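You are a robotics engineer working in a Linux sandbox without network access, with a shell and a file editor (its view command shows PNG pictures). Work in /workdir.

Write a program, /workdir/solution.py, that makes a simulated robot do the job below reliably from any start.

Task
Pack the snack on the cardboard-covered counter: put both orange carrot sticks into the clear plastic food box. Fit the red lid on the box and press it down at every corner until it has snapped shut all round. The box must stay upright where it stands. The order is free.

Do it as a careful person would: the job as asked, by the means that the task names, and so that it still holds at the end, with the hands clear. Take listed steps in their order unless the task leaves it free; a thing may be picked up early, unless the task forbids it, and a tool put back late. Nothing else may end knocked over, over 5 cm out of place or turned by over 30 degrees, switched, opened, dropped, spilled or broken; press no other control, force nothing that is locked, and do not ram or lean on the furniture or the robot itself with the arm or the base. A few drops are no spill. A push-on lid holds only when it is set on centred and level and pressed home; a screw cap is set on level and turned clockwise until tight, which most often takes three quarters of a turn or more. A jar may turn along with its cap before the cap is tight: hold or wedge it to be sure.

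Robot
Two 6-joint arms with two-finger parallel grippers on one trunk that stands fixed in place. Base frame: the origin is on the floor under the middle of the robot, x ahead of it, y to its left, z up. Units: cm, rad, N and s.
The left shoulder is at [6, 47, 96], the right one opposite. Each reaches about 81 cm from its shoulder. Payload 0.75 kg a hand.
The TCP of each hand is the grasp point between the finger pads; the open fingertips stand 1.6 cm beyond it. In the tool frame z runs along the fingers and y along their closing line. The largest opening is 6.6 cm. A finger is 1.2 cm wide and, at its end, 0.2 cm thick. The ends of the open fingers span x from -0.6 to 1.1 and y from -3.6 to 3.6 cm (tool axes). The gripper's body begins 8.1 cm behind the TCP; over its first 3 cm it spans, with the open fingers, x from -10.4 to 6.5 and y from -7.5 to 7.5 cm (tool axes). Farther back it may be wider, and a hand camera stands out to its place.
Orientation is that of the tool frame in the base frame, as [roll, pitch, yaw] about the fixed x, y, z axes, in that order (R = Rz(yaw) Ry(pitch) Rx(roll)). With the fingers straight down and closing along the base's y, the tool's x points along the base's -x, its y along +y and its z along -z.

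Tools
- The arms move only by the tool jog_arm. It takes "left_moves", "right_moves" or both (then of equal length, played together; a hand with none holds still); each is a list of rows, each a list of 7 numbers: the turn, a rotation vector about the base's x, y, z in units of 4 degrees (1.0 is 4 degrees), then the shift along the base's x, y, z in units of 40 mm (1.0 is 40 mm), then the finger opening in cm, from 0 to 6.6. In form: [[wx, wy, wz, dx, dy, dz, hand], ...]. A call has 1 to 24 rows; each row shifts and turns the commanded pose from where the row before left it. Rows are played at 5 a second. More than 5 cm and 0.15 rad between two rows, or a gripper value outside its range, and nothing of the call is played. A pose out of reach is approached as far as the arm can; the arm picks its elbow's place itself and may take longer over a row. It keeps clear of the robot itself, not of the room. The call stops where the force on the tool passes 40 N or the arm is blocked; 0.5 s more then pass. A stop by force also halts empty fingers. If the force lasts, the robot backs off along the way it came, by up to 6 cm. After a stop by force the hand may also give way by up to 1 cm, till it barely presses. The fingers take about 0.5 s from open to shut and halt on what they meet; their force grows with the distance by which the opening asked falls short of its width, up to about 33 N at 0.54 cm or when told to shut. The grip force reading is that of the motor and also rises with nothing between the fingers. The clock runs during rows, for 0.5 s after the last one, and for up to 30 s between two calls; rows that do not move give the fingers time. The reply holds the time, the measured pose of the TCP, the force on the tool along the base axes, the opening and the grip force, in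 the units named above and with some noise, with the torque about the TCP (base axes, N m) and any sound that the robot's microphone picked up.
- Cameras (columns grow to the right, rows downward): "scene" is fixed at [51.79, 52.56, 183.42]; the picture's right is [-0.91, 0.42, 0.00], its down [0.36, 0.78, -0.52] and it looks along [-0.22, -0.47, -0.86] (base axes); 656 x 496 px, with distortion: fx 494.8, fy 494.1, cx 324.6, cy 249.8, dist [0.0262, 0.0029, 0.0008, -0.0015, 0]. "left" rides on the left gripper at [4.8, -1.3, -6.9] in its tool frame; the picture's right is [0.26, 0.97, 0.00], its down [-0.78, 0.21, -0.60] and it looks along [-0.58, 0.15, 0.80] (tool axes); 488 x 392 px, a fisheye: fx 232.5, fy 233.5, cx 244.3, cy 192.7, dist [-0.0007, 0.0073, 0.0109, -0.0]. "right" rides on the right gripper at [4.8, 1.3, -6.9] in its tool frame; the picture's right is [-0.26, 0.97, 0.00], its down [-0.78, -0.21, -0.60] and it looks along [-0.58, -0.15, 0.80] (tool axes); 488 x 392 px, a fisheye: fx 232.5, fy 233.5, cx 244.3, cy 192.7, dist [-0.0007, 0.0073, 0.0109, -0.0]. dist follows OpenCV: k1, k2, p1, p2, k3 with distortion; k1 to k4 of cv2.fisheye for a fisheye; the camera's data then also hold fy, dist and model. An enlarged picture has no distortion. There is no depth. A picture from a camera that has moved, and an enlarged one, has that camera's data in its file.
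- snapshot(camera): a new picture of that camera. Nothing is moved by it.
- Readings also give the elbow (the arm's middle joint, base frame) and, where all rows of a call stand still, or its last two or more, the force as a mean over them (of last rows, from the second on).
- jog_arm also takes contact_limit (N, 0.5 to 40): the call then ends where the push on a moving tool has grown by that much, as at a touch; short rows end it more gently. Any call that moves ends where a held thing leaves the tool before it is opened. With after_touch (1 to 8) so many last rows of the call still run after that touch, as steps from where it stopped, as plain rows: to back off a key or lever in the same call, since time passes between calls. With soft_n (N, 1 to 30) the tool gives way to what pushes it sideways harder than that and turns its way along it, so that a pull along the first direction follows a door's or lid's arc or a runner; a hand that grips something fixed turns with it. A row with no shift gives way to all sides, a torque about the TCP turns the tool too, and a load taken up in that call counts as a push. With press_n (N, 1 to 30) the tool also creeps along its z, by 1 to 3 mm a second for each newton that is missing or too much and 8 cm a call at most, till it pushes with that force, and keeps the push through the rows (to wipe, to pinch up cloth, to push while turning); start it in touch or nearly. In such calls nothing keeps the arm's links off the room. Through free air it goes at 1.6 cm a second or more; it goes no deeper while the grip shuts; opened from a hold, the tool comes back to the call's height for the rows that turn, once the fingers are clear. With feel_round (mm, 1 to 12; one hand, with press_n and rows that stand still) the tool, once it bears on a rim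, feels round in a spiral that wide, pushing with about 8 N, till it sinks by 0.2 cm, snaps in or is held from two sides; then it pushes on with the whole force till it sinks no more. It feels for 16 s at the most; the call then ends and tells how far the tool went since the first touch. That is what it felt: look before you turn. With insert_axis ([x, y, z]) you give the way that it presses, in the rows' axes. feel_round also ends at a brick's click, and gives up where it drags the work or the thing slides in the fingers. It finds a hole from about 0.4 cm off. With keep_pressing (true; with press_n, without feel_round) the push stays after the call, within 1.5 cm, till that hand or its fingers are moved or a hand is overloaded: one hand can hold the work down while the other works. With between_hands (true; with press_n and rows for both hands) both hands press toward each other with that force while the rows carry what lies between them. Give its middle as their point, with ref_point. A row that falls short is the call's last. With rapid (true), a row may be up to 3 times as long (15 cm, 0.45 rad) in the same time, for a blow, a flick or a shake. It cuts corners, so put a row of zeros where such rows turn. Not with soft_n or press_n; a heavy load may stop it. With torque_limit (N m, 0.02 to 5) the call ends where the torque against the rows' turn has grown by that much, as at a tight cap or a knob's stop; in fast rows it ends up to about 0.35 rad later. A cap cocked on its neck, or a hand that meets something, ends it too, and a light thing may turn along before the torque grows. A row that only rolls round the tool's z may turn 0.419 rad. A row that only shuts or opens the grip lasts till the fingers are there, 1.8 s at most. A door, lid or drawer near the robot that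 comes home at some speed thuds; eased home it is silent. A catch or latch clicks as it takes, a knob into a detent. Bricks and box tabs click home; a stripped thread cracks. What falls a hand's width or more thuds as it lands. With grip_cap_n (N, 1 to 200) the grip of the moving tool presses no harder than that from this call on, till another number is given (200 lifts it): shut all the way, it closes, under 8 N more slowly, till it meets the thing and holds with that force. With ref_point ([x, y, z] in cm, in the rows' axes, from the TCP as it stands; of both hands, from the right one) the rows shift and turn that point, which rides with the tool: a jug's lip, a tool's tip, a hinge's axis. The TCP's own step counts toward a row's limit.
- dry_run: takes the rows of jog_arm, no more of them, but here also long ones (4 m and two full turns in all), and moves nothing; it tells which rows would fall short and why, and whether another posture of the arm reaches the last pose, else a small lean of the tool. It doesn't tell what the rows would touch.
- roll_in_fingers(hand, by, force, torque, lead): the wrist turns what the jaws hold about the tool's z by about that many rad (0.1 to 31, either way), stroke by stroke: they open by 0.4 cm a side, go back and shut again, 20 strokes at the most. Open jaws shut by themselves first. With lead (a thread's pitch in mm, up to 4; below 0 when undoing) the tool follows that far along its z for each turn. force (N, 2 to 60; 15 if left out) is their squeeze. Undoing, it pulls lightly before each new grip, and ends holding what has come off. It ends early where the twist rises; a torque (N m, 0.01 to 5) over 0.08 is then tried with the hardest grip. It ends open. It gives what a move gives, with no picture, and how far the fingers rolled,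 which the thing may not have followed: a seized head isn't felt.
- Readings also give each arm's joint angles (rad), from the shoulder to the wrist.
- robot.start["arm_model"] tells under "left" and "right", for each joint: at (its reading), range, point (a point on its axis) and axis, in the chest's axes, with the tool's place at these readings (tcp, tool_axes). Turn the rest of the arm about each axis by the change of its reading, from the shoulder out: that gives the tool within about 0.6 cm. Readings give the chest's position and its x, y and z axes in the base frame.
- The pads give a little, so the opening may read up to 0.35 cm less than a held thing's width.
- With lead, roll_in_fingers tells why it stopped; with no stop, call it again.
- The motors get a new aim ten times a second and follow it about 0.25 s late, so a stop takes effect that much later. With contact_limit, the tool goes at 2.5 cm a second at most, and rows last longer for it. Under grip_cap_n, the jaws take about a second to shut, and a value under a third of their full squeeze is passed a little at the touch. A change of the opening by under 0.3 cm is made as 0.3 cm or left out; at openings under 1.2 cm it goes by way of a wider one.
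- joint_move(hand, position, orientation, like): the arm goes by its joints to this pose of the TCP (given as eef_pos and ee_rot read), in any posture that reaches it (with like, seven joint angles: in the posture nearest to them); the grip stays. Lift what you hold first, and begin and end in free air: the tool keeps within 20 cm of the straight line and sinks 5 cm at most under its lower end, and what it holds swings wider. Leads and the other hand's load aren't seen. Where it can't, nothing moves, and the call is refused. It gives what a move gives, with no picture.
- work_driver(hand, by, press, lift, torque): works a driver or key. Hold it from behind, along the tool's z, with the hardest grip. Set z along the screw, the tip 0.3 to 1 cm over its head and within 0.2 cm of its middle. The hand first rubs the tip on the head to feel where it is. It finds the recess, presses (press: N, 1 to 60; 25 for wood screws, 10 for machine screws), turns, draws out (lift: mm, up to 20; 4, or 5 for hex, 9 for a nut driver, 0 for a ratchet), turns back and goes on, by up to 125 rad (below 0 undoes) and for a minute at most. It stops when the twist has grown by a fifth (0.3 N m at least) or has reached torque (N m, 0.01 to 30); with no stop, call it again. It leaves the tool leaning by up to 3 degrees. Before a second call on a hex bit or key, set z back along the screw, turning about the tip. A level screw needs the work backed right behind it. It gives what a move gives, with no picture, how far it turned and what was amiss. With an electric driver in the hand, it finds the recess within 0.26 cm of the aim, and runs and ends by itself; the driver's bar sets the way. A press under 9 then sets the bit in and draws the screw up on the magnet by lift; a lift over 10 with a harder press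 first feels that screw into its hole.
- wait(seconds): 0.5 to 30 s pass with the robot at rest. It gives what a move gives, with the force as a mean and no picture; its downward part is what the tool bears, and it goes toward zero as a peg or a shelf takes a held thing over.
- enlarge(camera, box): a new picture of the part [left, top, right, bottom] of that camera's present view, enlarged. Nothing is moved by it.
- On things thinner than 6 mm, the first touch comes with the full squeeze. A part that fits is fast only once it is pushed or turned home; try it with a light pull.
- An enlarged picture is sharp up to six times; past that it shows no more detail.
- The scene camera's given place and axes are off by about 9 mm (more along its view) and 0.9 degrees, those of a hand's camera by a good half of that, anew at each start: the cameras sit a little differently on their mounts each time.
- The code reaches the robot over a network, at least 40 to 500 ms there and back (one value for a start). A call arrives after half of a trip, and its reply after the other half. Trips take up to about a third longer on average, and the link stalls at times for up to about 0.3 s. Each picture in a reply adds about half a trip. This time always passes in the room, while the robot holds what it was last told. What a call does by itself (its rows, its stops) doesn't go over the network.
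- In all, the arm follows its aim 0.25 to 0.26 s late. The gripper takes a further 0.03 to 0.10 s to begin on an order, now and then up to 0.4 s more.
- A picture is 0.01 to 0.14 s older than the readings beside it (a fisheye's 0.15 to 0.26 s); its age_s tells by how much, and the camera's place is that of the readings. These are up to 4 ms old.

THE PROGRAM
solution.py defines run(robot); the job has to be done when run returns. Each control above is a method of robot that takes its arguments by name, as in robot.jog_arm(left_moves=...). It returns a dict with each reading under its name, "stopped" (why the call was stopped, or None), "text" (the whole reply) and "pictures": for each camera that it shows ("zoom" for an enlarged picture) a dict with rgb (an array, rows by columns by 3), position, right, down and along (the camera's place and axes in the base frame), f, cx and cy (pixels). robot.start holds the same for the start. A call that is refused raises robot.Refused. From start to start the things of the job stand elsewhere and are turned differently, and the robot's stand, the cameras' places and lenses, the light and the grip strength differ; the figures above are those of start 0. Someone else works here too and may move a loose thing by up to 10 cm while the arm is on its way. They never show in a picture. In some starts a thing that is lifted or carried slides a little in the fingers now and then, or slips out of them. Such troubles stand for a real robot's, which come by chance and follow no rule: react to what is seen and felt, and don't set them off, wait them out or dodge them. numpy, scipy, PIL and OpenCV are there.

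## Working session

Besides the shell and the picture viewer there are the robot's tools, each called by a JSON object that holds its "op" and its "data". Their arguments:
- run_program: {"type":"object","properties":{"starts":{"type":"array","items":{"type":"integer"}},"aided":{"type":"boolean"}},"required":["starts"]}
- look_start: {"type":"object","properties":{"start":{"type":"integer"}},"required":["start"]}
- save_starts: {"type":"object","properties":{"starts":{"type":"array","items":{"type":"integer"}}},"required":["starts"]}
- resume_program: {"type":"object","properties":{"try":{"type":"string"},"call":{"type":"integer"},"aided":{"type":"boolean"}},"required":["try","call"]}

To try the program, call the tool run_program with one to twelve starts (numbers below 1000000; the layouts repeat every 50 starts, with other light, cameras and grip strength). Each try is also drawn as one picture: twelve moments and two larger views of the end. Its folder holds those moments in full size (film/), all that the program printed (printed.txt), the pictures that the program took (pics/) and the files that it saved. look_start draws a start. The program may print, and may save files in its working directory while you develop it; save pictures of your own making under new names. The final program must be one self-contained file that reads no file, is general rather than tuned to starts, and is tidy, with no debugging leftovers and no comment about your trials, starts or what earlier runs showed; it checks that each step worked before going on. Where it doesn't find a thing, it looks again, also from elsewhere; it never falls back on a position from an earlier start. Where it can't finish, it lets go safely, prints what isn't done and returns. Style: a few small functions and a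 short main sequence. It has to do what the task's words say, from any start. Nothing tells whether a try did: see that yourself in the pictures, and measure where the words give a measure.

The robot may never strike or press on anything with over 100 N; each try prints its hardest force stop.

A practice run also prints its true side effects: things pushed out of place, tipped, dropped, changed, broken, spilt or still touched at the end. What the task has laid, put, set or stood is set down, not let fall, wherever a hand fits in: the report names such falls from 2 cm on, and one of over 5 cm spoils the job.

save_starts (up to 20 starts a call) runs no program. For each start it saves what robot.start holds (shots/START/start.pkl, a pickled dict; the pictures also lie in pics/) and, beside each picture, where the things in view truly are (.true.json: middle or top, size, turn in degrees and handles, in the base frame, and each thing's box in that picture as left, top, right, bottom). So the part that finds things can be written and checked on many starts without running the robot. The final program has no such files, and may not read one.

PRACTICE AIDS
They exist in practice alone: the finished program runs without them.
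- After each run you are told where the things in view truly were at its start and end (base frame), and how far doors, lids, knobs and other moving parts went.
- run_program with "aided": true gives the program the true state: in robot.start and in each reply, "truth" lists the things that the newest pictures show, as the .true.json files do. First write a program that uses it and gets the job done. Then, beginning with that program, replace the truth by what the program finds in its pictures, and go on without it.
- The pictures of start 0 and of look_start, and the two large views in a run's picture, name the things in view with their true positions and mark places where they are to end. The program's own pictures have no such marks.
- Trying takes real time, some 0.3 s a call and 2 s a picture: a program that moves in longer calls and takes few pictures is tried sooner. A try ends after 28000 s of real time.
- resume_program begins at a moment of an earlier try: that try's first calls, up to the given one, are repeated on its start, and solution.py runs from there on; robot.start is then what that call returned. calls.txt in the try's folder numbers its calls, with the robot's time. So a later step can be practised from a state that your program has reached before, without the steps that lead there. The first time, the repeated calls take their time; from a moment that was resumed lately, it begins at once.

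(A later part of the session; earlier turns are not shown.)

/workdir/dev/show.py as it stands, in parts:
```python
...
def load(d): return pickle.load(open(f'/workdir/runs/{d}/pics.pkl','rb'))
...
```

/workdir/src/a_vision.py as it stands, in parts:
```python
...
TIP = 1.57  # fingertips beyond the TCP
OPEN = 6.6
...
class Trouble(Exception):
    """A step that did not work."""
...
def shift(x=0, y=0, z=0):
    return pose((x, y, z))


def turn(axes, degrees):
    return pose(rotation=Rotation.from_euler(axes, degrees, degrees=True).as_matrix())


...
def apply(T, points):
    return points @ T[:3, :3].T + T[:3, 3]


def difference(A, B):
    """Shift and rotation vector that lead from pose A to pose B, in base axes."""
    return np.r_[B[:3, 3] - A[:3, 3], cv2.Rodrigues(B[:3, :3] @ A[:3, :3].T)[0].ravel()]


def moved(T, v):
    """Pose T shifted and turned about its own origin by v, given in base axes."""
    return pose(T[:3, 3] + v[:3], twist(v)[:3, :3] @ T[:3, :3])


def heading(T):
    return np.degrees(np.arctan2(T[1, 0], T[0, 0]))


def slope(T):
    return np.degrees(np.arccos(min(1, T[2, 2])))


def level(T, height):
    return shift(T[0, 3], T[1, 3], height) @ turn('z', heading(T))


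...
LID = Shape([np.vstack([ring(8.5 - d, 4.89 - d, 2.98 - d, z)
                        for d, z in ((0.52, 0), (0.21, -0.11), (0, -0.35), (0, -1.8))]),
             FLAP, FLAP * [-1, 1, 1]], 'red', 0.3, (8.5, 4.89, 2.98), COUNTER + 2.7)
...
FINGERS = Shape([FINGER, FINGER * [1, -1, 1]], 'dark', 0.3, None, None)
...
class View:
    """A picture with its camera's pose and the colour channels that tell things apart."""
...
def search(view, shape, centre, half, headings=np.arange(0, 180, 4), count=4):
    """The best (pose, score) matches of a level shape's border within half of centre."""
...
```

```bash
cd /workdir && cat > src/b_arm.py <<'E'


# ---------------------------------------------------------------- arms

DOWN = turn('y', 180)
JOINTS = [0, 1, 3, 4, 5, 6]  # the reading of the third joint is a placeholder
PLAY = np.array([0.002, 0.016, 0.005, 0.002, 0.002, 0.003])  # how far friction lets each joint trail
LEVER = np.array([1, 1, 1, 20, 20, 20])  # weighs turns against shifts


class Arm:
    """One arm: its kinematics, its moves and the camera on its hand."""

    def __init__(self, robot, side):
        self.robot, self.side = robot, side
        model, chest = robot.start['arm_model'][side], [0, 0, robot.start['chest position'][2]]
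        self.zero, self.limits, axes, points = (np.array(model[k])[JOINTS] for k in ('at', 'range', 'axis', 'point'))
        self.axes, self.points = axes / norm(axes, axis=1, keepdims=True), points + chest
        self.home = pose(np.add(model['tcp'], chest), Rotation.from_matrix(np.transpose(model['tool_axes'])).as_matrix())
        self.limits[2, 0] = 0.5  # keeps the elbow bent
        self.shoulder = self.points[1]
        self.skew = np.eye(3)  # turns the hand as read into the hand as its camera finds it
        self.trail, self.grip, self.snapped = np.zeros(6), OPEN, False
        self.read(robot.start)
        self.mount, self.mount_quality = None, 0
        self.calibrate(robot.start['pictures'][side])

    def read(self, reply):
        position, angles = reply[self.side + '_eef_pos'], reply[self.side + '_ee_rot']
        self.reading = pose(position, Rotation.from_euler('xyz', angles).as_matrix())
        self.joints = np.array(reply[self.side + '_joint angles'])[JOINTS]
        self.opening, self.force = reply[self.side + '_opening'], reply[self.side + '_force']
        self.snapped |= 'snap' in reply['text']
        return reply

    @property
    def pose(self):
        return pose(self.reading[:3, 3], self.skew @ self.reading[:3, :3])

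    def calibrate(self, picture):
        """Find where the camera sits on the hand from the open fingers in its picture."""
        view = View(picture)
        tool, quality = fit([view], FINGERS, self.reading, 1.2, (0.5, 0.5, 0.7, 0.4, 0.4, 0.4))
        if quality >= self.mount_quality:
            self.mount, self.mount_quality = inv(tool) @ view.pose, quality

    def forward(self, joints):
        """The tool's pose and its Jacobian."""
        T, axes, points = np.eye(4), [], []
        for axis, point, angle in zip(self.axes, self.points, joints - self.zero):
            axes.append(T[:3, :3] @ axis)
            points.append(apply(T, point))
            R = cv2.Rodrigues(axis * angle)[0]
            T = T @ pose(point - R @ point, R)
        T = T @ self.home
        return T, np.c_[np.cross(axes, T[:3, 3] - points), axes].T

    def solve(self, goal, joints, margin):
        """The joint angles next to the given ones that come nearest to goal, and the miss."""
        goal = pose(goal[:3, 3], self.skew.T @ goal[:3, :3])
        for _ in range(25):
            T, J = self.forward(joints)
            error, J = difference(T, goal) * LEVER, J * LEVER[:, None]
            if norm(error) < 0.003:
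                break
            step = np.linalg.solve(J.T @ J + 0.3 * np.eye(6), J.T @ error)
            joints = np.clip(joints + step / max(1, 5 * np.abs(step).max()), *(self.limits + [margin, -margin]).T)
        return joints, norm(error)

    def trace(self, goals, stride, margin):
        """Joint angles and miss at each point of the straight ways through goals."""
        joints, start = self.joints, self.pose
        yield self.solve(start, joints, -0.5)
        for goal in goals:
            way = difference(start, goal)
            count = int(max(norm(way[:3]), 30 * norm(way[3:])) / stride) + 1
            for k in range(1, count + 1):
                joints, miss = self.solve(moved(start, way * k / count), joints, margin)
                yield joints, miss
            start = goal

    def reaches(self, *goals):
        """Whether the arm can go through these poses with room to spare in every joint."""
        return all(miss < 0.1 for _, miss in self.trace(goals, 6, 0.2))

    def stretch(self, goal):
        """Distance from the shoulder to the wrist at that pose."""
        return norm((goal @ shift(z=-20))[:3, 3] - self.shoulder)

    def play(self, steps, **options):
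        """Play steps (shift, turn) of the commanded pose, split to fit the limits of a row."""
        rows = []
        for step in steps:
            count = int(max(norm(step[:3]) / 4.8, norm(step[3:]) / 0.145)) + 1
            rows += [[*np.degrees(step[3:]) / 4 / count, *step[:3] / 4 / count, self.grip]] * count
        for i in range(0, len(rows), 24):
            moves = {self.side + '_moves': np.array(rows[i:i + 24]).tolist()}
            stopped = self.read(self.robot.jog_arm(**moves, **options))['stopped']
            if stopped:
                raise Trouble(f'the {self.side} arm was stopped: {stopped}')

    def go(self, *goals, grip=None, stride=3.0):
        """Move straight through goals, leading each joint by what it trails in its direction."""
        self.grip = self.grip if grip is None else grip
        path = [joints for joints, _ in self.trace(goals, stride, 0.05)]
        aims = [path[0] + self.trail]
        for here, there in zip(path, path[1:]):
            self.trail = np.where(np.abs(there - here) > 4e-4, np.sign(there - here) * PLAY, self.trail)
            aims += [here + self.trail] * (len(aims) == 1) + [there + self.trail]
        aims = [self.forward(joints)[0] for joints in aims]
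        self.play([difference(a, b) for a, b in zip(aims, aims[1:])])

    def settle(self, *goals, within=0.15, tries=4, **options):
        """Go through goals, then correct until the readings show the last one."""
        self.go(*goals, **options)
        for _ in range(tries):
            if norm(difference(self.pose, goals[-1]) * [1, 1, 1, 10, 10, 10]) < within:
                break
            self.go(goals[-1])

    def fingers(self, opening, **options):
        self.grip = opening
        self.play([np.zeros(6)] * 3, **options)

    def look(self):
        picture = self.read(self.robot.snapshot(camera=self.side))['pictures'][self.side]
        if self.mount_quality < 0.55 and self.opening > OPEN - 0.1:
            self.calibrate(picture)
        view = View(picture)
        view.pose = self.pose @ self.mount
        return view

    def facing(self, orientation, target, distance):
        """The pose with that orientation from which the camera sees target clear of the fingers."""
        spot = self.mount[:3, 3] + distance * np.array([-0.21, 0, 0.98])
        return pose(target, orientation[:3, :3]) @ pose(-spot)

    def locate(self, shape, guess):
        """Find a level thing near guess. As it is level, it also shows how the hand is skewed."""
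        view = self.look()
        matches = search(view, shape, guess[:3, 3], (7, 7), heading(guess) + np.arange(-12, 13, 4), 3)
        T, quality = max((fit([view], shape, T, 1.2) for T, _ in matches), key=lambda found: found[1])
        if quality < 0.45 or slope(T) > 12 or abs(T[2, 3] - shape.top) > 4:
            raise Trouble(f'the {self.side} camera does not find the {shape.colour} thing')
        upright = guess if abs(difference(T, guess)[5]) < 0.12 else level(T, 0)
        in_hand = inv(self.pose) @ T
        self.skew = upright[:3, :3] @ T[:3, :3].T @ self.skew
        return self.pose @ in_hand


def raised(T, height):
    return shift(z=height) @ T


def lid_hold(lean=52, swing=0, along=0, flip=0, depth=0.6, aside=1.0):
    """The tool in the lid's frame, pinching its -y side between the rim's top and the skirt's lower edge."""
    return (shift(along, -3.7, 0) @ turn('x', lean) @ DOWN @ shift(0, -aside, depth - 0.5 * abs(np.sin(np.radians(swing))))
            @ turn('YZ', (swing, flip)) @ shift(-0.5, 0, -TIP))
E
cat > src/z_spy.py <<'E'


# ---- development harness
import pickle, sys, re, traceback, time
np.set_printoptions(precision=2, suppress=True, linewidth=220)
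LOG = []
def six(T): return np.r_[T[:3, 3], Rotation.from_matrix(T[:3, :3]).as_euler('xyz', degrees=True)]
class Spy:
    def __init__(s, robot): s.robot = robot; s.start = robot.start; s.Refused = robot.Refused; s.last = robot.start; s.n = 0; s.seen = {}; LOG.append(('call', 'start', {}, robot.start)); global SPY; SPY = s
    def __getattr__(s, name):
        def call(**k):
            r = getattr(s.robot, name)(**k); s.n += 1; s.last = r; LOG.append(('call', name, k, r))
            extra = [l for l in r['text'].split('\n') if l and not re.match(r'(t:|left|right|chest|stops so|picture|truth)', l)]
            if extra and name not in ('snapshot', 'enlarge'): print('   >>', s.n, r['t'], extra)
            return r
        return call
def truth(name):
    return [x for x in SPY.last.get('truth', []) if x['name'] == name]
def tpose(t, shape): return shift(*t['centre'][:2], t['centre'][2] + t['size'][2] / 2) @ turn('z', t['yaw'])
def tshort(name): return [(*t['centre'], t['yaw'], t['tilt']) for t in truth(name)]
_fit = fit
def fit(views, shape, guess, reach, doubt=(3, 3, 3, 10, 10, 10)):
    T, q = _fit(views, shape, guess, reach, doubt)
    LOG.append(('fit', shape.colour, dict(pictures=[v.picture for v in views], poses=[v.pose.copy() for v in views], guess=guess, reach=reach, doubt=doubt, n=SPY.n, truth=SPY.last.get('truth')), (T, q)))
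    return T, q
_run = run
def run(robot):
    out = sys.stdout; sys.stdout = open('out.txt', 'w')
    try: _run(Spy(robot))
    except Exception: traceback.print_exc(file=sys.stdout); print('CRASH', file=out)
    finally:
        pickle.dump(LOG, open('log.pkl', 'wb')); sys.stdout.close(); sys.stdout = out
        print(''.join(l for l in open('out.txt') if l.startswith('!')), end='')
E
cat > dev/e9.py <<'E'


def run(robot):
    R = Arm(robot, 'right'); L = Arm(robot, 'left')
    rng = np.random.default_rng(int(abs(robot.start['pictures']['scene']['position'][0]) * 100))
    print('mount', six(R.mount), R.mount_quality)
    L.go(shift(20, 47, 114) @ turn('y', -15) @ DOWN)
    home = tpose(truth('lid')[0], LID); home = shift(home[0, 3], home[1, 3] - 2, 94.2) @ turn('z', -90)
    for trial in range(11):
        t = truth('lid')
        if not t or t[0]['tilt'] > 3 or abs(t[0]['centre'][2] - 93.3) > .3: print('lid lost', t); break
        lid = level(tpose(t[0], LID), 94.2)
        if lid[0, 1] < 0: lid = lid @ turn('z', 180)
        P = dict(lean=float(rng.choice([48, 52, 56])), swing=float(rng.choice([0, 0, 0, 15, -15, 25])), along=float(rng.choice([0, 0, 3])), flip=0,
                 depth=float(rng.choice([.3, .45, .6, .75, .9, 1.1])), aside=float(rng.choice([.7, 1., 1., 1.3])))
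        for P['flip'] in rng.permutation([0, 180]).tolist():
            hold = lid_hold(**P); far = R.facing(lid @ hold, lid[:3, 3], 23)
            if R.reaches(far, lid @ hold): break
        else: print('unreachable', P); continue
        print('=== trial', trial, P, 'call', SPY.n)
        try:
            R.go(raised(R.pose, 2), far, grip=OPEN)
            true = lid; lid = R.locate(LID, lid); print('far', six(inv(true) @ lid), 'skew', six(pose(rotation=R.skew))[3:], LOG[-1][3][1])
            for gap in (3, 1, 0):
                R.settle(lid @ hold @ shift(z=-gap), grip=3.2, within=.3 if gap else .08, stride=3 if gap > 2 else 1)
                e = difference(R.pose, lid @ hold @ shift(z=-gap))
                lid, q = fit([R.look()], LID, lid, 1.0 if gap > 2 else .5, (.3, .3, .3, .7, .7, .7))
                print(' gap', gap, 'settle', e[:3], 'lid', six(inv(true) @ lid), '%.2f' % q, tshort('lid'))
            pre = inv(lid) @ R.pose; t0 = tshort('lid')
            R.fingers(0); o1 = R.opening; t1 = tshort('lid')
            R.go(raised(R.pose, 4), stride=1.5); o2 = R.opening; t2 = tshort('lid')
            held = inv(hold); q2 = q3 = 0; s2 = s3 = None
            if o2 > .8:
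                T, q2 = fit([R.look()], LID, R.pose @ held, 2, (.5, .5, .5, 10, 10, 10)); held = inv(R.pose) @ T; s2 = six(hold @ held)
                p = R.pose; R.go(shift(0, -10, 2) @ p, shift(5, -3, 4) @ p, p, stride=2); robot.wait(seconds=3)
                T, q3 = fit([R.look()], LID, R.pose @ held, 2, (.5, .5, .5, 10, 10, 10)); held = inv(R.pose) @ T; s3 = six(hold @ held)
            print('RES', dict(P=P, pre=six(inv(hold) @ pre).round(2).tolist(), t0=t0, o=(o1, o2, R.opening), t1=t1, t2=t2, t3=tshort('lid'), s2=None if s2 is None else s2.round(1).tolist(), s3=None if s3 is None else s3.round(1).tolist(), q=(round(q2, 2), round(q3, 2))))
            if R.opening > .8:
                goal = home @ inv(held)
                if slope(inv(hold @ held)) > 25 or not R.reaches(goal): goal = raised(home @ hold, .3)
                R.settle(raised(goal, 2), raised(goal, .2), stride=1.5, tries=1)
            R.fingers(3.2); R.go(R.pose @ shift(z=-4), stride=1.5); print('put', tshort('lid'))
        except Trouble as e:
            print('trouble', e); R.fingers(3.2); R.go(raised(R.pose @ shift(z=-3), 2))
E
cat src/a_vision.py src/b_arm.py dev/e9.py src/z_spy.py > solution.py && cat > dev/fake.py <<'E'
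"""kinematic stand-in, only to catch coding errors"""
import pickle,sys,json,numpy as np
sys.path.insert(0,'/workdir')
import solution as S
class Fake:
    class Refused(Exception): pass
    def __init__(s,n):
        s.start=pickle.load(open(f'/workdir/shots/{n}/start.pkl','rb')); s.start['truth']=json.load(open(f'/workdir/shots/{n}/pics/000_scene.true.json'))['things']; s.r=dict(s.start); S.Spy(s); s.A={k:S.Arm(s,k) for k in('left','right')}
    def jog_arm(s,**k):
        s.r=dict(s.r)
        for side,A in s.A.items():
            for row in k.get(side+'_moves',[]):
                v=np.r_[np.array(row[3:6])*4,np.radians(row[:3])*4]; assert np.linalg.norm(v[:3])<5 and np.linalg.norm(v[3:])<.15
                A.reading=S.moved(A.reading,v); A.joints,m=A.solve(A.reading,A.joints,0)
                s.r[side+'_eef_pos']=A.reading[:3,3]; s.r[side+'_ee_rot']=S.Rotation.from_matrix(A.reading[:3,:3]).as_euler('xyz'); s.r[side+'_joint angles']=np.insert(A.joints,2,0); s.r[side+'_opening']=max(row[6],1.9)
        return s.r
    def snapshot(s,**k): return s.r
    def wait(s,**k): return s.r
if __name__=='__main__':
    import os,time; os.chdir('/tmp'); S.Arm.locate=lambda s,sh,g:(S.fit([s.look()],sh,g,1),g)[1]
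    f=S._fit; S._fit=lambda v,sh,g,r,d:f(v,sh,g,r,d) if sh is S.FINGERS else (g,1.)
    t=time.time(); S.run(Fake(int(sys.argv[1]))); print(open('out.txt').read()[:2500],time.time()-t)
E
python3 dev/fake.py 10
```

```text
mount [  4.48   1.5   -7.09 -36.73   0.06 104.68] 0.6931818181818182
=== trial 0 {'lean': 56.0, 'swing': 15.0, 'along': 3.0, 'flip': 180, 'depth': 0.75, 'aside': 1.0} call 1
far [0. 0. 0. 0. 0. 0.] skew [0. 0. 0.] 1.0
 gap 3 settle [0.02 0.03 0.84] lid [0. 0. 0. 0. 0. 0.] 1.00 [(36.0, -27.0, 93.3, -90.0, 0)]
 gap 1 settle [-0.12 -0.3   0.52] lid [0. 0. 0. 0. 0. 0.] 1.00 [(36.0, -27.0, 93.3, -90.0, 0)]
 gap 0 settle [ 0.13  0.27 -0.51] lid [0. 0. 0. 0. 0. 0.] 1.00 [(36.0, -27.0, 93.3, -90.0, 0)]
RES {'P': {'lean': 56.0, 'swing': 15.0, 'along': 3.0, 'flip': 180, 'depth': 0.75, 'aside': 1.0}, 'pre': [0.16, -0.35, -0.45, 0.73, -0.46, 0.59], 't0': [(36.0, -27.0, 93.3, -90.0, 0)], 'o': (1.9, 1.9, 1.9), 't1': [(36.0, -27.0, 93.3, -90.0, 0)], 't2': [(36.0, -27.0, 93.3, -90.0, 0)], 't3': [(36.0, -27.0, 93.3, -90.0, 0)], 's2': [0.0, 0.0, -0.0, -0.0, 0.0, -0.0], 's3': [0.0, 0.0, -0.0, -0.0, 0.0, -0.0], 'q': (1.0, 1.0)}
put [(36.0, -27.0, 93.3, -90.0, 0)]
=== trial 1 {'lean': 52.0, 'swing': 0.0, 'along': 3.0, 'flip': 180, 'depth': 0.6, 'aside': 0.7} call 30
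far [0. 0. 0. 0. 0. 0.] skew [0. 0. 0.] 1.0
 gap 3 settle [ 0.02  0.27 -0.52] lid [0. 0. 0. 0. 0. 0.] 1.00 [(36.0, -27.0, 93.3, -90.0, 0)]
 gap 1 settle [-0.13 -0.25  0.54] lid [0. 0. 0. 0. 0. 0.] 1.00 [(36.0, -27.0, 93.3, -90.0, 0)]
 gap 0 settle [ 0.11  0.28 -0.51] lid [0. 0. 0. 0. 0. 0.] 1.00 [(36.0, -27.0, 93.3, -90.0, 0)]
RES {'P': {'lean': 52.0, 'swing': 0.0, 'along': 3.0, 'flip': 180, 'depth': 0.6, 'aside': 0.7}, 'pre': [0.28, -0.34, -0.4, 0.34, -0.64, 0.83], 't0': [(36.0, -27.0, 93.3, -90.0, 0)], 'o': (1.9, 1.9, 1.9), 't1': [(36.0, -27.0, 93.3, -90.0, 0)], 't2': [(36.0, -27.0, 93.3, -90.0, 0)], 't3': [(36.0, -27.0, 93.3, -90.0, 0)], 's2': [0.0, 0.0, 0.0, 0.0, 0.0, 0.0], 's3': [0.0, -0.0, -0.0, 0.0, 0.0, 0.0], 'q': (1.0, 1.0)}
put [(36.0, -27.0, 93.3, -90.0, 0)]
=== trial 2 {'lean': 52.0, 'swing': 0.0, 'along': 0.0, 'flip': 180, 'depth': 0.75, 'aside': 1.3} call 59
far [0. 0. 0. 0. 0. 0.] skew [0. 0. 0.] 1.0
 gap 3 settle [-0.01  0.26 -0.59] lid [0. 0. 0. 0. 0. 0.] 1.00 [(36.0, -27.0, 93.3, -90.0, 0)]
 gap 1 settle [-0.1  -0.25  0.61] lid [0. 0. 0. 0. 0. 0.] 1.00 [(36.0, -27.0, 93.3, -90.0, 0)]
 gap 0 settle [ 0.1   0.23 -0.65] lid [0. 0. 0. 0. 0. 0.] 1.00 [(36.0, -27.0, 93.3, -90.0, 0)]
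RES {'P': {'lean': 52.0, 'swing': 0.0, 'along': 0.0, 'flip': 180, 'depth': 0.75, 'aside': 1.3}, 'pre': [0.23, -0.45, -0.48, 0.51, -0.71, 0.9], 't0': [(36.0, -27.0, 93.3, -90.0, 0)], 'o': (1.9, 1.9, 1.9), 't1': [(36.0, -27.0, 2.7140274047851562
```

```bash
cd /workdir && ls && cat src/a_vision.py
```

```text
dev
pics
runs
shots
solution.py
src
start0
v
"""Pack two carrot sticks into the clear box, set the red lid on it and press it shut.

Poses are 4x4 matrices in the base frame (cm). A thing's frame lies in the middle of its
top, x along its length. Things are found by templates and measured by fitting outlines.
"""
from collections import namedtuple
from itertools import product

import cv2
import numpy as np
from numpy.linalg import inv, norm
from scipy.spatial.transform import Rotation

COUNTER = 91.5  # height of the counter
RIM = COUNTER + 6.1  # top of the box
SEATED = 0.8  # top of the lid above the rim when it sits on the box
TIP = 1.57  # fingertips beyond the TCP
OPEN = 6.6
CELL = 0.2  # grid of the plan views


class Trouble(Exception):
    """A step that did not work."""


# ---------------------------------------------------------------- geometry

def pose(position=(0, 0, 0), rotation=np.eye(3)):
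    T = np.eye(4)
    T[:3, :3], T[:3, 3] = rotation, position
    return T


def shift(x=0, y=0, z=0):
    return pose((x, y, z))


def turn(axes, degrees):
    return pose(rotation=Rotation.from_euler(axes, degrees, degrees=True).as_matrix())


def twist(v):
    return pose(v[:3], cv2.Rodrigues(np.array(v[3:], float))[0])


def apply(T, points):
    return points @ T[:3, :3].T + T[:3, 3]


def difference(A, B):
    """Shift and rotation vector that lead from pose A to pose B, in base axes."""
    return np.r_[B[:3, 3] - A[:3, 3], cv2.Rodrigues(B[:3, :3] @ A[:3, :3].T)[0].ravel()]


def moved(T, v):
    """Pose T shifted and turned about its own origin by v, given in base axes."""
    return pose(T[:3, 3] + v[:3], twist(v)[:3, :3] @ T[:3, :3])


def heading(T):
    return np.degrees(np.arctan2(T[1, 0], T[0, 0]))


def slope(T):
    return np.degrees(np.arccos(min(1, T[2, 2])))


def level(T, height):
    return shift(T[0, 3], T[1, 3], height) @ turn('z', heading(T))


def outside(points, half_length, half_width, radius):
    """Signed distance from a rounded rectangle, seen from above."""
    q = np.abs(points[..., :2]) - [half_length - radius, half_width - radius]
    return norm(np.maximum(q, 0), axis=-1) + np.minimum(q.max(-1), 0) - radius


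def ring(half_length, half_width, radius, z):
    a = np.linspace(0, np.pi / 2, 6)
    corner = np.c_[half_length + radius * (np.cos(a) - 1), half_width + radius * (np.sin(a) - 1), 0 * a + z]
    return np.vstack([corner * [x, y, 1] for x in (1, -1) for y in (1, -1)])


def block(xs, ys, zs):
    return np.array(list(product(xs, ys, zs)), float)


# parts: convex point sets; colour: the picture channel that is high inside; top: height at rest
Shape = namedtuple('Shape', 'parts colour contrast size top')
FLAP = block((8.3, 8.52), (-2.48, 2.48), (-0.66, -2.75))
FINGER = np.vstack([block((0, 0.98), (3.28, 3.33), [TIP]), block((-0.6, 1.68), (3.28, 4.4), [-1.5])])
LID = Shape([np.vstack([ring(8.5 - d, 4.89 - d, 2.98 - d, z)
                        for d, z in ((0.52, 0), (0.21, -0.11), (0, -0.35), (0, -1.8))]),
             FLAP, FLAP * [-1, 1, 1]], 'red', 0.3, (8.5, 4.89, 2.98), COUNTER + 2.7)
BOX = Shape([np.vstack([ring(8.1, 4.47, 2.5, 0), ring(8.1, 4.47, 2.5, -0.35)]),
             np.vstack([ring(7.72, 4.09, 2.12, -0.35), ring(7.19, 3.56, 2.12, -5.65),
                        ring(6.89, 3.26, 1.82, -6.1)])], 'pale', 0.03, (8.1, 4.47, 2.5), RIM)
CARROT = Shape([block((-5, 5), (-0.6, 0.6), (0, -1.1))], 'orange', 0.3, (5, 0.7, 0.2), COUNTER + 1.1)
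FINGERS = Shape([FINGER, FINGER * [1, -1, 1]], 'dark', 0.3, None, None)


# ---------------------------------------------------------------- pictures

class View:
    """A picture with its camera's pose and the colour channels that tell things apart."""

    def __init__(self, picture):
        self.picture = picture
        axes = np.c_[picture['right'], picture['down'], picture['along']]
        self.pose = pose(picture['position'], Rotation.from_matrix(axes).as_matrix())
        self.rgb = cv2.GaussianBlur(picture['rgb'].astype(np.float32), (0, 0), 0.8)
        r, g, b = self.rgb.transpose(2, 0, 1) + 8
        self.colour = dict(pale=b / r, dark=1 - np.tanh((r / 110) ** 2),
                           red=np.tanh(np.minimum(r - 3 * g + 2 * b, 2 * (r - g)) / r / 0.3),
                           orange=np.clip(np.minimum(0.56 * r - b, 2 * (g - b) - 0.15 * r) / r / 0.2, 0, 1))

    def pixels(self, points):
        x, y, z = apply(inv(self.pose), points).T
        p, k = self.picture, self.picture.get('dist', np.zeros(5))
        if p.get('model') == 'fisheye':
            t = np.arctan2(np.hypot(x, y), z)
            m = t * np.polyval([*k[3::-1], 1], t * t) / (np.hypot(x, y) + 1e-9)
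        else:
            z = np.maximum(z, 1e-3)
            m = np.polyval([k[1], k[0], 1], (x * x + y * y) / (z * z)) / z
        return np.c_[p['cx'] + p['f'] * x * m, p['cy'] + p.get('fy', p['f']) * y * m]

    def scale(self, point):
        """Pixels per cm at that point."""
        return self.picture['f'] / norm(point - self.pose[:3, 3])

    def plan(self, colour, centre, half):
        """A channel laid onto the level plane through centre, and the places of its cells."""
        xs, ys = (c + np.arange(-h, h, CELL) for c, h in zip(centre, half))
        grid = np.stack(np.broadcast_arrays(xs[None], ys[:, None], centre[2]), -1)
        image = cv2.GaussianBlur(self.colour[colour], (0, 0), 0.4 * CELL * self.scale(centre))
        return sample(image, self.pixels(grid.reshape(-1, 3)).reshape(len(ys), -1, 2)), grid


def sample(image, pixels):
    u, v = np.moveaxis(pixels, -1, 0).astype(np.float32)
    return cv2.remap(image, u, v, cv2.INTER_LINEAR, borderValue=(np.nan,) * 3)


def directions(image, floor):
    """Directions of an image's slopes, with and without sign; slopes under floor fade out."""
    dy, dx = np.nan_to_num(np.gradient(image))
    dx, dy = (dx, dy) / np.sqrt(dx * dx + dy * dy + floor * floor)
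    return [dx, dy, dx * dx - dy * dy, 2 * dx * dy]


def search(view, shape, centre, half, headings=np.arange(0, 180, 4), count=4):
    """The best (pose, score) matches of a level shape's border within half of centre."""
    below, band = {'pale': (0.15, 0.25), 'red': (0.8, 1.5), 'orange': (0.5, 0.7)}[shape.colour]
    n = 52
    image, grid = view.plan(shape.colour, np.r_[centre[:2], shape.top - below], np.add(half, n * CELL))
    layers = directions(image, 0.004) if shape is BOX else [np.nan_to_num(image)]
    cells = CELL * block(range(-n, n + 1), range(-n, n + 1), [0])[:, [1, 0, 2]]
    scores = []
    for angle in headings:
        d = outside(apply(turn('z', -angle), cells), *shape.size).reshape(2 * n + 1, -1)
        inner, outer = (d < 0) & (d > -band), (d > 0) & (d < band)
        if shape is BOX:
            kernels = [k * (inner | outer) / (inner | outer).sum() / 2 for k in directions(-d, 1e-6)]
        else:
            kernels = [inner / inner.sum() - outer / outer.sum()]
        scores.append(sum(cv2.filter2D(a, -1, k) for a, k in zip(layers, kernels))[n:-n, n:-n])
    scores, grid, found = np.array(scores), grid[n:-n, n:-n], []
    for _ in range(count):
        k, j, i = np.unravel_index(scores.argmax(), scores.shape)
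        T = shift(*grid[j, i, :2], shape.top) @ turn('z', headings[k])
        found.append((T, scores[k, j, i]))
        scores[:, outside(apply(inv(T), grid), *((5.5, 1.1, 1) if shape is CARROT else (0.8, 0.8, 0.8))) < 0] = -1
    return found


def outline(shape, T):
    """Points and directions on the silhouette, in the shape's frame; T is its pose in the camera."""
    def flat(points):
        p = apply(T, points)
        return np.float32(1000 * p[:, :2] / np.maximum(p[:, 2:], 0.5))

    hulls = [part[cv2.convexHull(flat(part), returnPoints=False)[:, 0]] for part in shape.parts]
    points, ways = [], []
    for i, hull in enumerate(hulls):
        sides = np.roll(hull, -1, 0) - hull
        ends = np.r_[0, np.cumsum(norm(sides, axis=1))]
        along = np.arange(0, ends[-1], 0.25)
        k = np.searchsorted(ends, along, 'right') - 1
        d = sides[k] / np.diff(ends)[k, None]
        p = hull[k] + d * (along - ends[k])[:, None]
        covers = [flat(h) for h in hulls[:i] + ([] if shape is BOX else hulls[i + 1:])]
        seen = [all(cv2.pointPolygonTest(c, uv, False) < 0 for c in covers) for uv in flat(p).tolist()]
        points.append(p[seen])
        ways.append(d[seen])
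    return np.vstack(points), np.vstack(ways)


def edges(view, shape, T, reach):
    """For each outline point: the picture's edge within reach (cm), its normal and its weight."""
    points, ways = outline(shape, inv(view.pose) @ T)
    at = view.pixels(apply(T, points))
    tangent = view.pixels(apply(T, points + 0.01 * ways)) - at
    tangent /= norm(tangent, axis=1, keepdims=True) + 1e-12
    normal = tangent[:, ::-1] * [1, -1]
    scale = view.scale(T[:3, 3])
    span = int(max(2, reach * scale))
    offsets = np.arange(-span - 3, span + 4)

    def across(image):
        return np.mean([sample(image, (at + a * tangent)[:, None] + offsets[:, None] * normal[:, None])
                        for a in (-1.5, 0, 1.5)], 0)

    colour = across(view.colour[shape.colour])
    drop = np.nan_to_num(colour[:, 1:-5] - colour[:, 5:-1]) / shape.contrast
    if shape is BOX:
        steep = np.nan_to_num(colour[:, 1:-3] - colour[:, 3:-1])
    else:
        rgb = across(view.rgb)
        steep = np.nan_to_num(norm(rgb[:, 1:-3] - rgb[:, 3:-1], axis=2))
        drop = np.minimum(drop, 1.3) * np.clip(1 - 1.5 * np.nan_to_num(colour[:, 6:]), 0, 1)
    a, b, c = steep[:, :-2], steep[:, 1:-1], steep[:, 2:]
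    weight = np.minimum(drop, 1) * ((drop > 0.25) & (b >= a) & (b > c) & (b > 0))
    merit = weight * np.abs(b) ** 0.15 * np.exp(-0.5 * (offsets[3:-3] / span) ** 2)
    best = np.arange(len(at)), merit.argmax(1)
    offset = (offsets[3:-3] + 0.5 * (a - c) / np.minimum(a - 2 * b + c, -1e-9))[best] * (weight[best] > 0)
    return points, at + normal * offset[:, None], normal / scale, weight[best]


def fit(views, shape, guess, reach, doubt=(3, 3, 3, 10, 10, 10)):
    """The pose whose outline matches the pictures, and the share of the outline that does.

    reach: how far off the guess's outline may be (cm); doubt: its spread (cm, degrees).
    """
    def misfit(T):
        return np.concatenate([((view.pixels(apply(T, points)) - at) * normal).sum(1)
                               for view, (points, at, normal, _) in zip(views, found)])

    T, stiffness = guess, 1 / np.r_[doubt[:3], np.radians(doubt[3:])] ** 2
    for span in np.geomspace(reach, 0.12, 9)[np.r_[0, 0, 0:9]]:
        found = [edges(view, shape, T, span) for view in views]
        weight = np.concatenate([f[3] for f in found])
        for tolerance in np.maximum(0.05, span * 0.7 ** np.arange(1, 5)):
            r = misfit(T)
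            J = np.array([misfit(T @ twist(d)) - r for d in 1e-4 * np.eye(6)]) / 1e-4
            W = J * weight / (1 + (r / tolerance) ** 2) / 0.1 ** 2
            pull = W @ r + stiffness * difference(np.eye(4), inv(guess) @ T)
            T = T @ twist(-np.linalg.solve(W @ J.T + np.diag(stiffness), pull))
    return T, np.mean((np.abs(misfit(T)) < 0.1) & (weight > 0))
```

```bash
cd /workdir && cat src/b_arm.py && cat dev/e9.py && cat src/z_spy.py
```

```text
# ---------------------------------------------------------------- arms

DOWN = turn('y', 180)
JOINTS = [0, 1, 3, 4, 5, 6]  # the reading of the third joint is a placeholder
PLAY = np.array([0.002, 0.016, 0.005, 0.002, 0.002, 0.003])  # how far friction lets each joint trail
LEVER = np.array([1, 1, 1, 20, 20, 20])  # weighs turns against shifts


class Arm:
    """One arm: its kinematics, its moves and the camera on its hand."""

    def __init__(self, robot, side):
        self.robot, self.side = robot, side
        model, chest = robot.start['arm_model'][side], [0, 0, robot.start['chest position'][2]]
        self.zero, self.limits, axes, points = (np.array(model[k])[JOINTS] for k in ('at', 'range', 'axis', 'point'))
        self.axes, self.points = axes / norm(axes, axis=1, keepdims=True), points + chest
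        self.home = pose(np.add(model['tcp'], chest), Rotation.from_matrix(np.transpose(model['tool_axes'])).as_matrix())
        self.limits[2, 0] = 0.5  # keeps the elbow bent
        self.shoulder = self.points[1]
        self.skew = np.eye(3)  # turns the hand as read into the hand as its camera finds it
        self.trail, self.grip, self.snapped = np.zeros(6), OPEN, False
        self.read(robot.start)
        self.mount, self.mount_quality = None, 0
        self.calibrate(robot.start['pictures'][side])

    def read(self, reply):
        position, angles = reply[self.side + '_eef_pos'], reply[self.side + '_ee_rot']
        self.reading = pose(position, Rotation.from_euler('xyz', angles).as_matrix())
        self.joints = np.array(reply[self.side + '_joint angles'])[JOINTS]
        self.opening, self.force = reply[self.side + '_opening'], reply[self.side + '_force']
        self.snapped |= 'snap' in reply['text']
        return reply

    @property
    def pose(self):
        return pose(self.reading[:3, 3], self.skew @ self.reading[:3, :3])

    def calibrate(self, picture):
        """Find where the camera sits on the hand from the open fingers in its picture."""
        view = View(picture)
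        tool, quality = fit([view], FINGERS, self.reading, 1.2, (0.5, 0.5, 0.7, 0.4, 0.4, 0.4))
        if quality >= self.mount_quality:
            self.mount, self.mount_quality = inv(tool) @ view.pose, quality

    def forward(self, joints):
        """The tool's pose and its Jacobian."""
        T, axes, points = np.eye(4), [], []
        for axis, point, angle in zip(self.axes, self.points, joints - self.zero):
            axes.append(T[:3, :3] @ axis)
            points.append(apply(T, point))
            R = cv2.Rodrigues(axis * angle)[0]
            T = T @ pose(point - R @ point, R)
        T = T @ self.home
        return T, np.c_[np.cross(axes, T[:3, 3] - points), axes].T

    def solve(self, goal, joints, margin):
        """The joint angles next to the given ones that come nearest to goal, and the miss."""
        goal = pose(goal[:3, 3], self.skew.T @ goal[:3, :3])
        for _ in range(25):
            T, J = self.forward(joints)
            error, J = difference(T, goal) * LEVER, J * LEVER[:, None]
            if norm(error) < 0.003:
                break
            step = np.linalg.solve(J.T @ J + 0.3 * np.eye(6), J.T @ error)
            joints = np.clip(joints + step / max(1, 5 * np.abs(step).max()), *(self.limits + [margin, -margin]).T)
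        return joints, norm(error)

    def trace(self, goals, stride, margin):
        """Joint angles and miss at each point of the straight ways through goals."""
        joints, start = self.joints, self.pose
        yield self.solve(start, joints, -0.5)
        for goal in goals:
            way = difference(start, goal)
            count = int(max(norm(way[:3]), 30 * norm(way[3:])) / stride) + 1
            for k in range(1, count + 1):
                joints, miss = self.solve(moved(start, way * k / count), joints, margin)
                yield joints, miss
            start = goal

    def reaches(self, *goals):
        """Whether the arm can go through these poses with room to spare in every joint."""
        return all(miss < 0.1 for _, miss in self.trace(goals, 6, 0.2))

    def stretch(self, goal):
        """Distance from the shoulder to the wrist at that pose."""
        return norm((goal @ shift(z=-20))[:3, 3] - self.shoulder)

    def play(self, steps, **options):
        """Play steps (shift, turn) of the commanded pose, split to fit the limits of a row."""
        rows = []
        for step in steps:
            count = int(max(norm(step[:3]) / 4.8, norm(step[3:]) / 0.145)) + 1
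            rows += [[*np.degrees(step[3:]) / 4 / count, *step[:3] / 4 / count, self.grip]] * count
        for i in range(0, len(rows), 24):
            moves = {self.side + '_moves': np.array(rows[i:i + 24]).tolist()}
            stopped = self.read(self.robot.jog_arm(**moves, **options))['stopped']
            if stopped:
                raise Trouble(f'the {self.side} arm was stopped: {stopped}')

    def go(self, *goals, grip=None, stride=3.0):
        """Move straight through goals, leading each joint by what it trails in its direction."""
        self.grip = self.grip if grip is None else grip
        path = [joints for joints, _ in self.trace(goals, stride, 0.05)]
        aims = [path[0] + self.trail]
        for here, there in zip(path, path[1:]):
            self.trail = np.where(np.abs(there - here) > 4e-4, np.sign(there - here) * PLAY, self.trail)
            aims += [here + self.trail] * (len(aims) == 1) + [there + self.trail]
        aims = [self.forward(joints)[0] for joints in aims]
        self.play([difference(a, b) for a, b in zip(aims, aims[1:])])

    def settle(self, *goals, within=0.15, tries=4, **options):
        """Go through goals, then correct until the readings show the last one."""
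        self.go(*goals, **options)
        for _ in range(tries):
            if norm(difference(self.pose, goals[-1]) * [1, 1, 1, 10, 10, 10]) < within:
                break
            self.go(goals[-1])

    def fingers(self, opening, **options):
        self.grip = opening
        self.play([np.zeros(6)] * 3, **options)

    def look(self):
        picture = self.read(self.robot.snapshot(camera=self.side))['pictures'][self.side]
        if self.mount_quality < 0.55 and self.opening > OPEN - 0.1:
            self.calibrate(picture)
        view = View(picture)
        view.pose = self.pose @ self.mount
        return view

    def facing(self, orientation, target, distance):
        """The pose with that orientation from which the camera sees target clear of the fingers."""
        spot = self.mount[:3, 3] + distance * np.array([-0.21, 0, 0.98])
        return pose(target, orientation[:3, :3]) @ pose(-spot)

    def locate(self, shape, guess):
        """Find a level thing near guess. As it is level, it also shows how the hand is skewed."""
        view = self.look()
        matches = search(view, shape, guess[:3, 3], (7, 7), heading(guess) + np.arange(-12, 13, 4), 3)
        T, quality = max((fit([view], shape, T, 1.2) for T, _ in matches), key=lambda found: found[1])
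        if quality < 0.45 or slope(T) > 12 or abs(T[2, 3] - shape.top) > 4:
            raise Trouble(f'the {self.side} camera does not find the {shape.colour} thing')
        upright = guess if abs(difference(T, guess)[5]) < 0.12 else level(T, 0)
        in_hand = inv(self.pose) @ T
        self.skew = upright[:3, :3] @ T[:3, :3].T @ self.skew
        return self.pose @ in_hand


def raised(T, height):
    return shift(z=height) @ T


def lid_hold(lean=52, swing=0, along=0, flip=0, depth=0.6, aside=1.0):
    """The tool in the lid's frame, pinching its -y side between the rim's top and the skirt's lower edge."""
    return (shift(along, -3.7, 0) @ turn('x', lean) @ DOWN @ shift(0, -aside, depth - 0.5 * abs(np.sin(np.radians(swing))))
            @ turn('YZ', (swing, flip)) @ shift(-0.5, 0, -TIP))


def run(robot):
    R = Arm(robot, 'right'); L = Arm(robot, 'left')
    rng = np.random.default_rng(int(abs(robot.start['pictures']['scene']['position'][0]) * 100))
    print('mount', six(R.mount), R.mount_quality)
    L.go(shift(20, 47, 114) @ turn('y', -15) @ DOWN)
    home = tpose(truth('lid')[0], LID); home = shift(home[0, 3], home[1, 3] - 2, 94.2) @ turn('z', -90)
    for trial in range(11):
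        t = truth('lid')
        if not t or t[0]['tilt'] > 3 or abs(t[0]['centre'][2] - 93.3) > .3: print('lid lost', t); break
        lid = level(tpose(t[0], LID), 94.2)
        if lid[0, 1] < 0: lid = lid @ turn('z', 180)
        P = dict(lean=float(rng.choice([48, 52, 56])), swing=float(rng.choice([0, 0, 0, 15, -15, 25])), along=float(rng.choice([0, 0, 3])), flip=0,
                 depth=float(rng.choice([.3, .45, .6, .75, .9, 1.1])), aside=float(rng.choice([.7, 1., 1., 1.3])))
        for P['flip'] in rng.permutation([0, 180]).tolist():
            hold = lid_hold(**P); far = R.facing(lid @ hold, lid[:3, 3], 23)
            if R.reaches(far, lid @ hold): break
        else: print('unreachable', P); continue
        print('=== trial', trial, P, 'call', SPY.n)
        try:
            R.go(raised(R.pose, 2), far, grip=OPEN)
            true = lid; lid = R.locate(LID, lid); print('far', six(inv(true) @ lid), 'skew', six(pose(rotation=R.skew))[3:], LOG[-1][3][1])
            for gap in (3, 1, 0):
                R.settle(lid @ hold @ shift(z=-gap), grip=3.2, within=.3 if gap else .08, stride=3 if gap > 2 else 1)
                e = difference(R.pose, lid @ hold @ shift(z=-gap))
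                lid, q = fit([R.look()], LID, lid, 1.0 if gap > 2 else .5, (.3, .3, .3, .7, .7, .7))
                print(' gap', gap, 'settle', e[:3], 'lid', six(inv(true) @ lid), '%.2f' % q, tshort('lid'))
            pre = inv(lid) @ R.pose; t0 = tshort('lid')
            R.fingers(0); o1 = R.opening; t1 = tshort('lid')
            R.go(raised(R.pose, 4), stride=1.5); o2 = R.opening; t2 = tshort('lid')
            held = inv(hold); q2 = q3 = 0; s2 = s3 = None
            if o2 > .8:
                T, q2 = fit([R.look()], LID, R.pose @ held, 2, (.5, .5, .5, 10, 10, 10)); held = inv(R.pose) @ T; s2 = six(hold @ held)
                p = R.pose; R.go(shift(0, -10, 2) @ p, shift(5, -3, 4) @ p, p, stride=2); robot.wait(seconds=3)
                T, q3 = fit([R.look()], LID, R.pose @ held, 2, (.5, .5, .5, 10, 10, 10)); held = inv(R.pose) @ T; s3 = six(hold @ held)
            print('RES', dict(P=P, pre=six(inv(hold) @ pre).round(2).tolist(), t0=t0, o=(o1, o2, R.opening), t1=t1, t2=t2, t3=tshort('lid'), s2=None if s2 is None else s2.round(1).tolist(), s3=None if s3 is None else s3.round(1).tolist(), q=(round(q2, 2), round(q3, 2))))
            if R.opening > .8:
                goal = home @ inv(held)
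                if slope(inv(hold @ held)) > 25 or not R.reaches(goal): goal = raised(home @ hold, .3)
                R.settle(raised(goal, 2), raised(goal, .2), stride=1.5, tries=1)
            R.fingers(3.2); R.go(R.pose @ shift(z=-4), stride=1.5); print('put', tshort('lid'))
        except Trouble as e:
            print('trouble', e); R.fingers(3.2); R.go(raised(R.pose @ shift(z=-3), 2))


# ---- development harness
import pickle, sys, re, traceback, time
np.set_printoptions(precision=2, suppress=True, linewidth=220)
LOG = []
def six(T): return np.r_[T[:3, 3], Rotation.from_matrix(T[:3, :3]).as_euler('xyz', degrees=True)]
class Spy:
    def __init__(s, robot): s.robot = robot; s.start = robot.start; s.Refused = robot.Refused; s.last = robot.start; s.n = 0; s.seen = {}; LOG.append(('call', 'start', {}, robot.start)); global SPY; SPY = s
    def __getattr__(s, name):
        def call(**k):
            r = getattr(s.robot, name)(**k); s.n += 1; s.last = r; LOG.append(('call', name, k, r))
            extra = [l for l in r['text'].split('\n') if l and not re.match(r'(t:|left|right|chest|stops so|picture|truth)', l)]
            if extra and name not in ('snapshot', 'enlarge'): print('   >>', s.n, r['t'], extra)
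            return r
        return call
def truth(name):
    return [x for x in SPY.last.get('truth', []) if x['name'] == name]
def tpose(t, shape): return shift(*t['centre'][:2], t['centre'][2] + t['size'][2] / 2) @ turn('z', t['yaw'])
def tshort(name): return [(*t['centre'], t['yaw'], t['tilt']) for t in truth(name)]
_fit = fit
def fit(views, shape, guess, reach, doubt=(3, 3, 3, 10, 10, 10)):
    T, q = _fit(views, shape, guess, reach, doubt)
    LOG.append(('fit', shape.colour, dict(pictures=[v.picture for v in views], poses=[v.pose.copy() for v in views], guess=guess, reach=reach, doubt=doubt, n=SPY.n, truth=SPY.last.get('truth')), (T, q)))
    return T, q
_run = run
def run(robot):
    out = sys.stdout; sys.stdout = open('out.txt', 'w')
    try: _run(Spy(robot))
    except Exception: traceback.print_exc(file=sys.stdout); print('CRASH', file=out)
    finally:
        pickle.dump(LOG, open('log.pkl', 'wb')); sys.stdout.close(); sys.stdout = out
        print(''.join(l for l in open('out.txt') if l.startswith('!')), end='')
```

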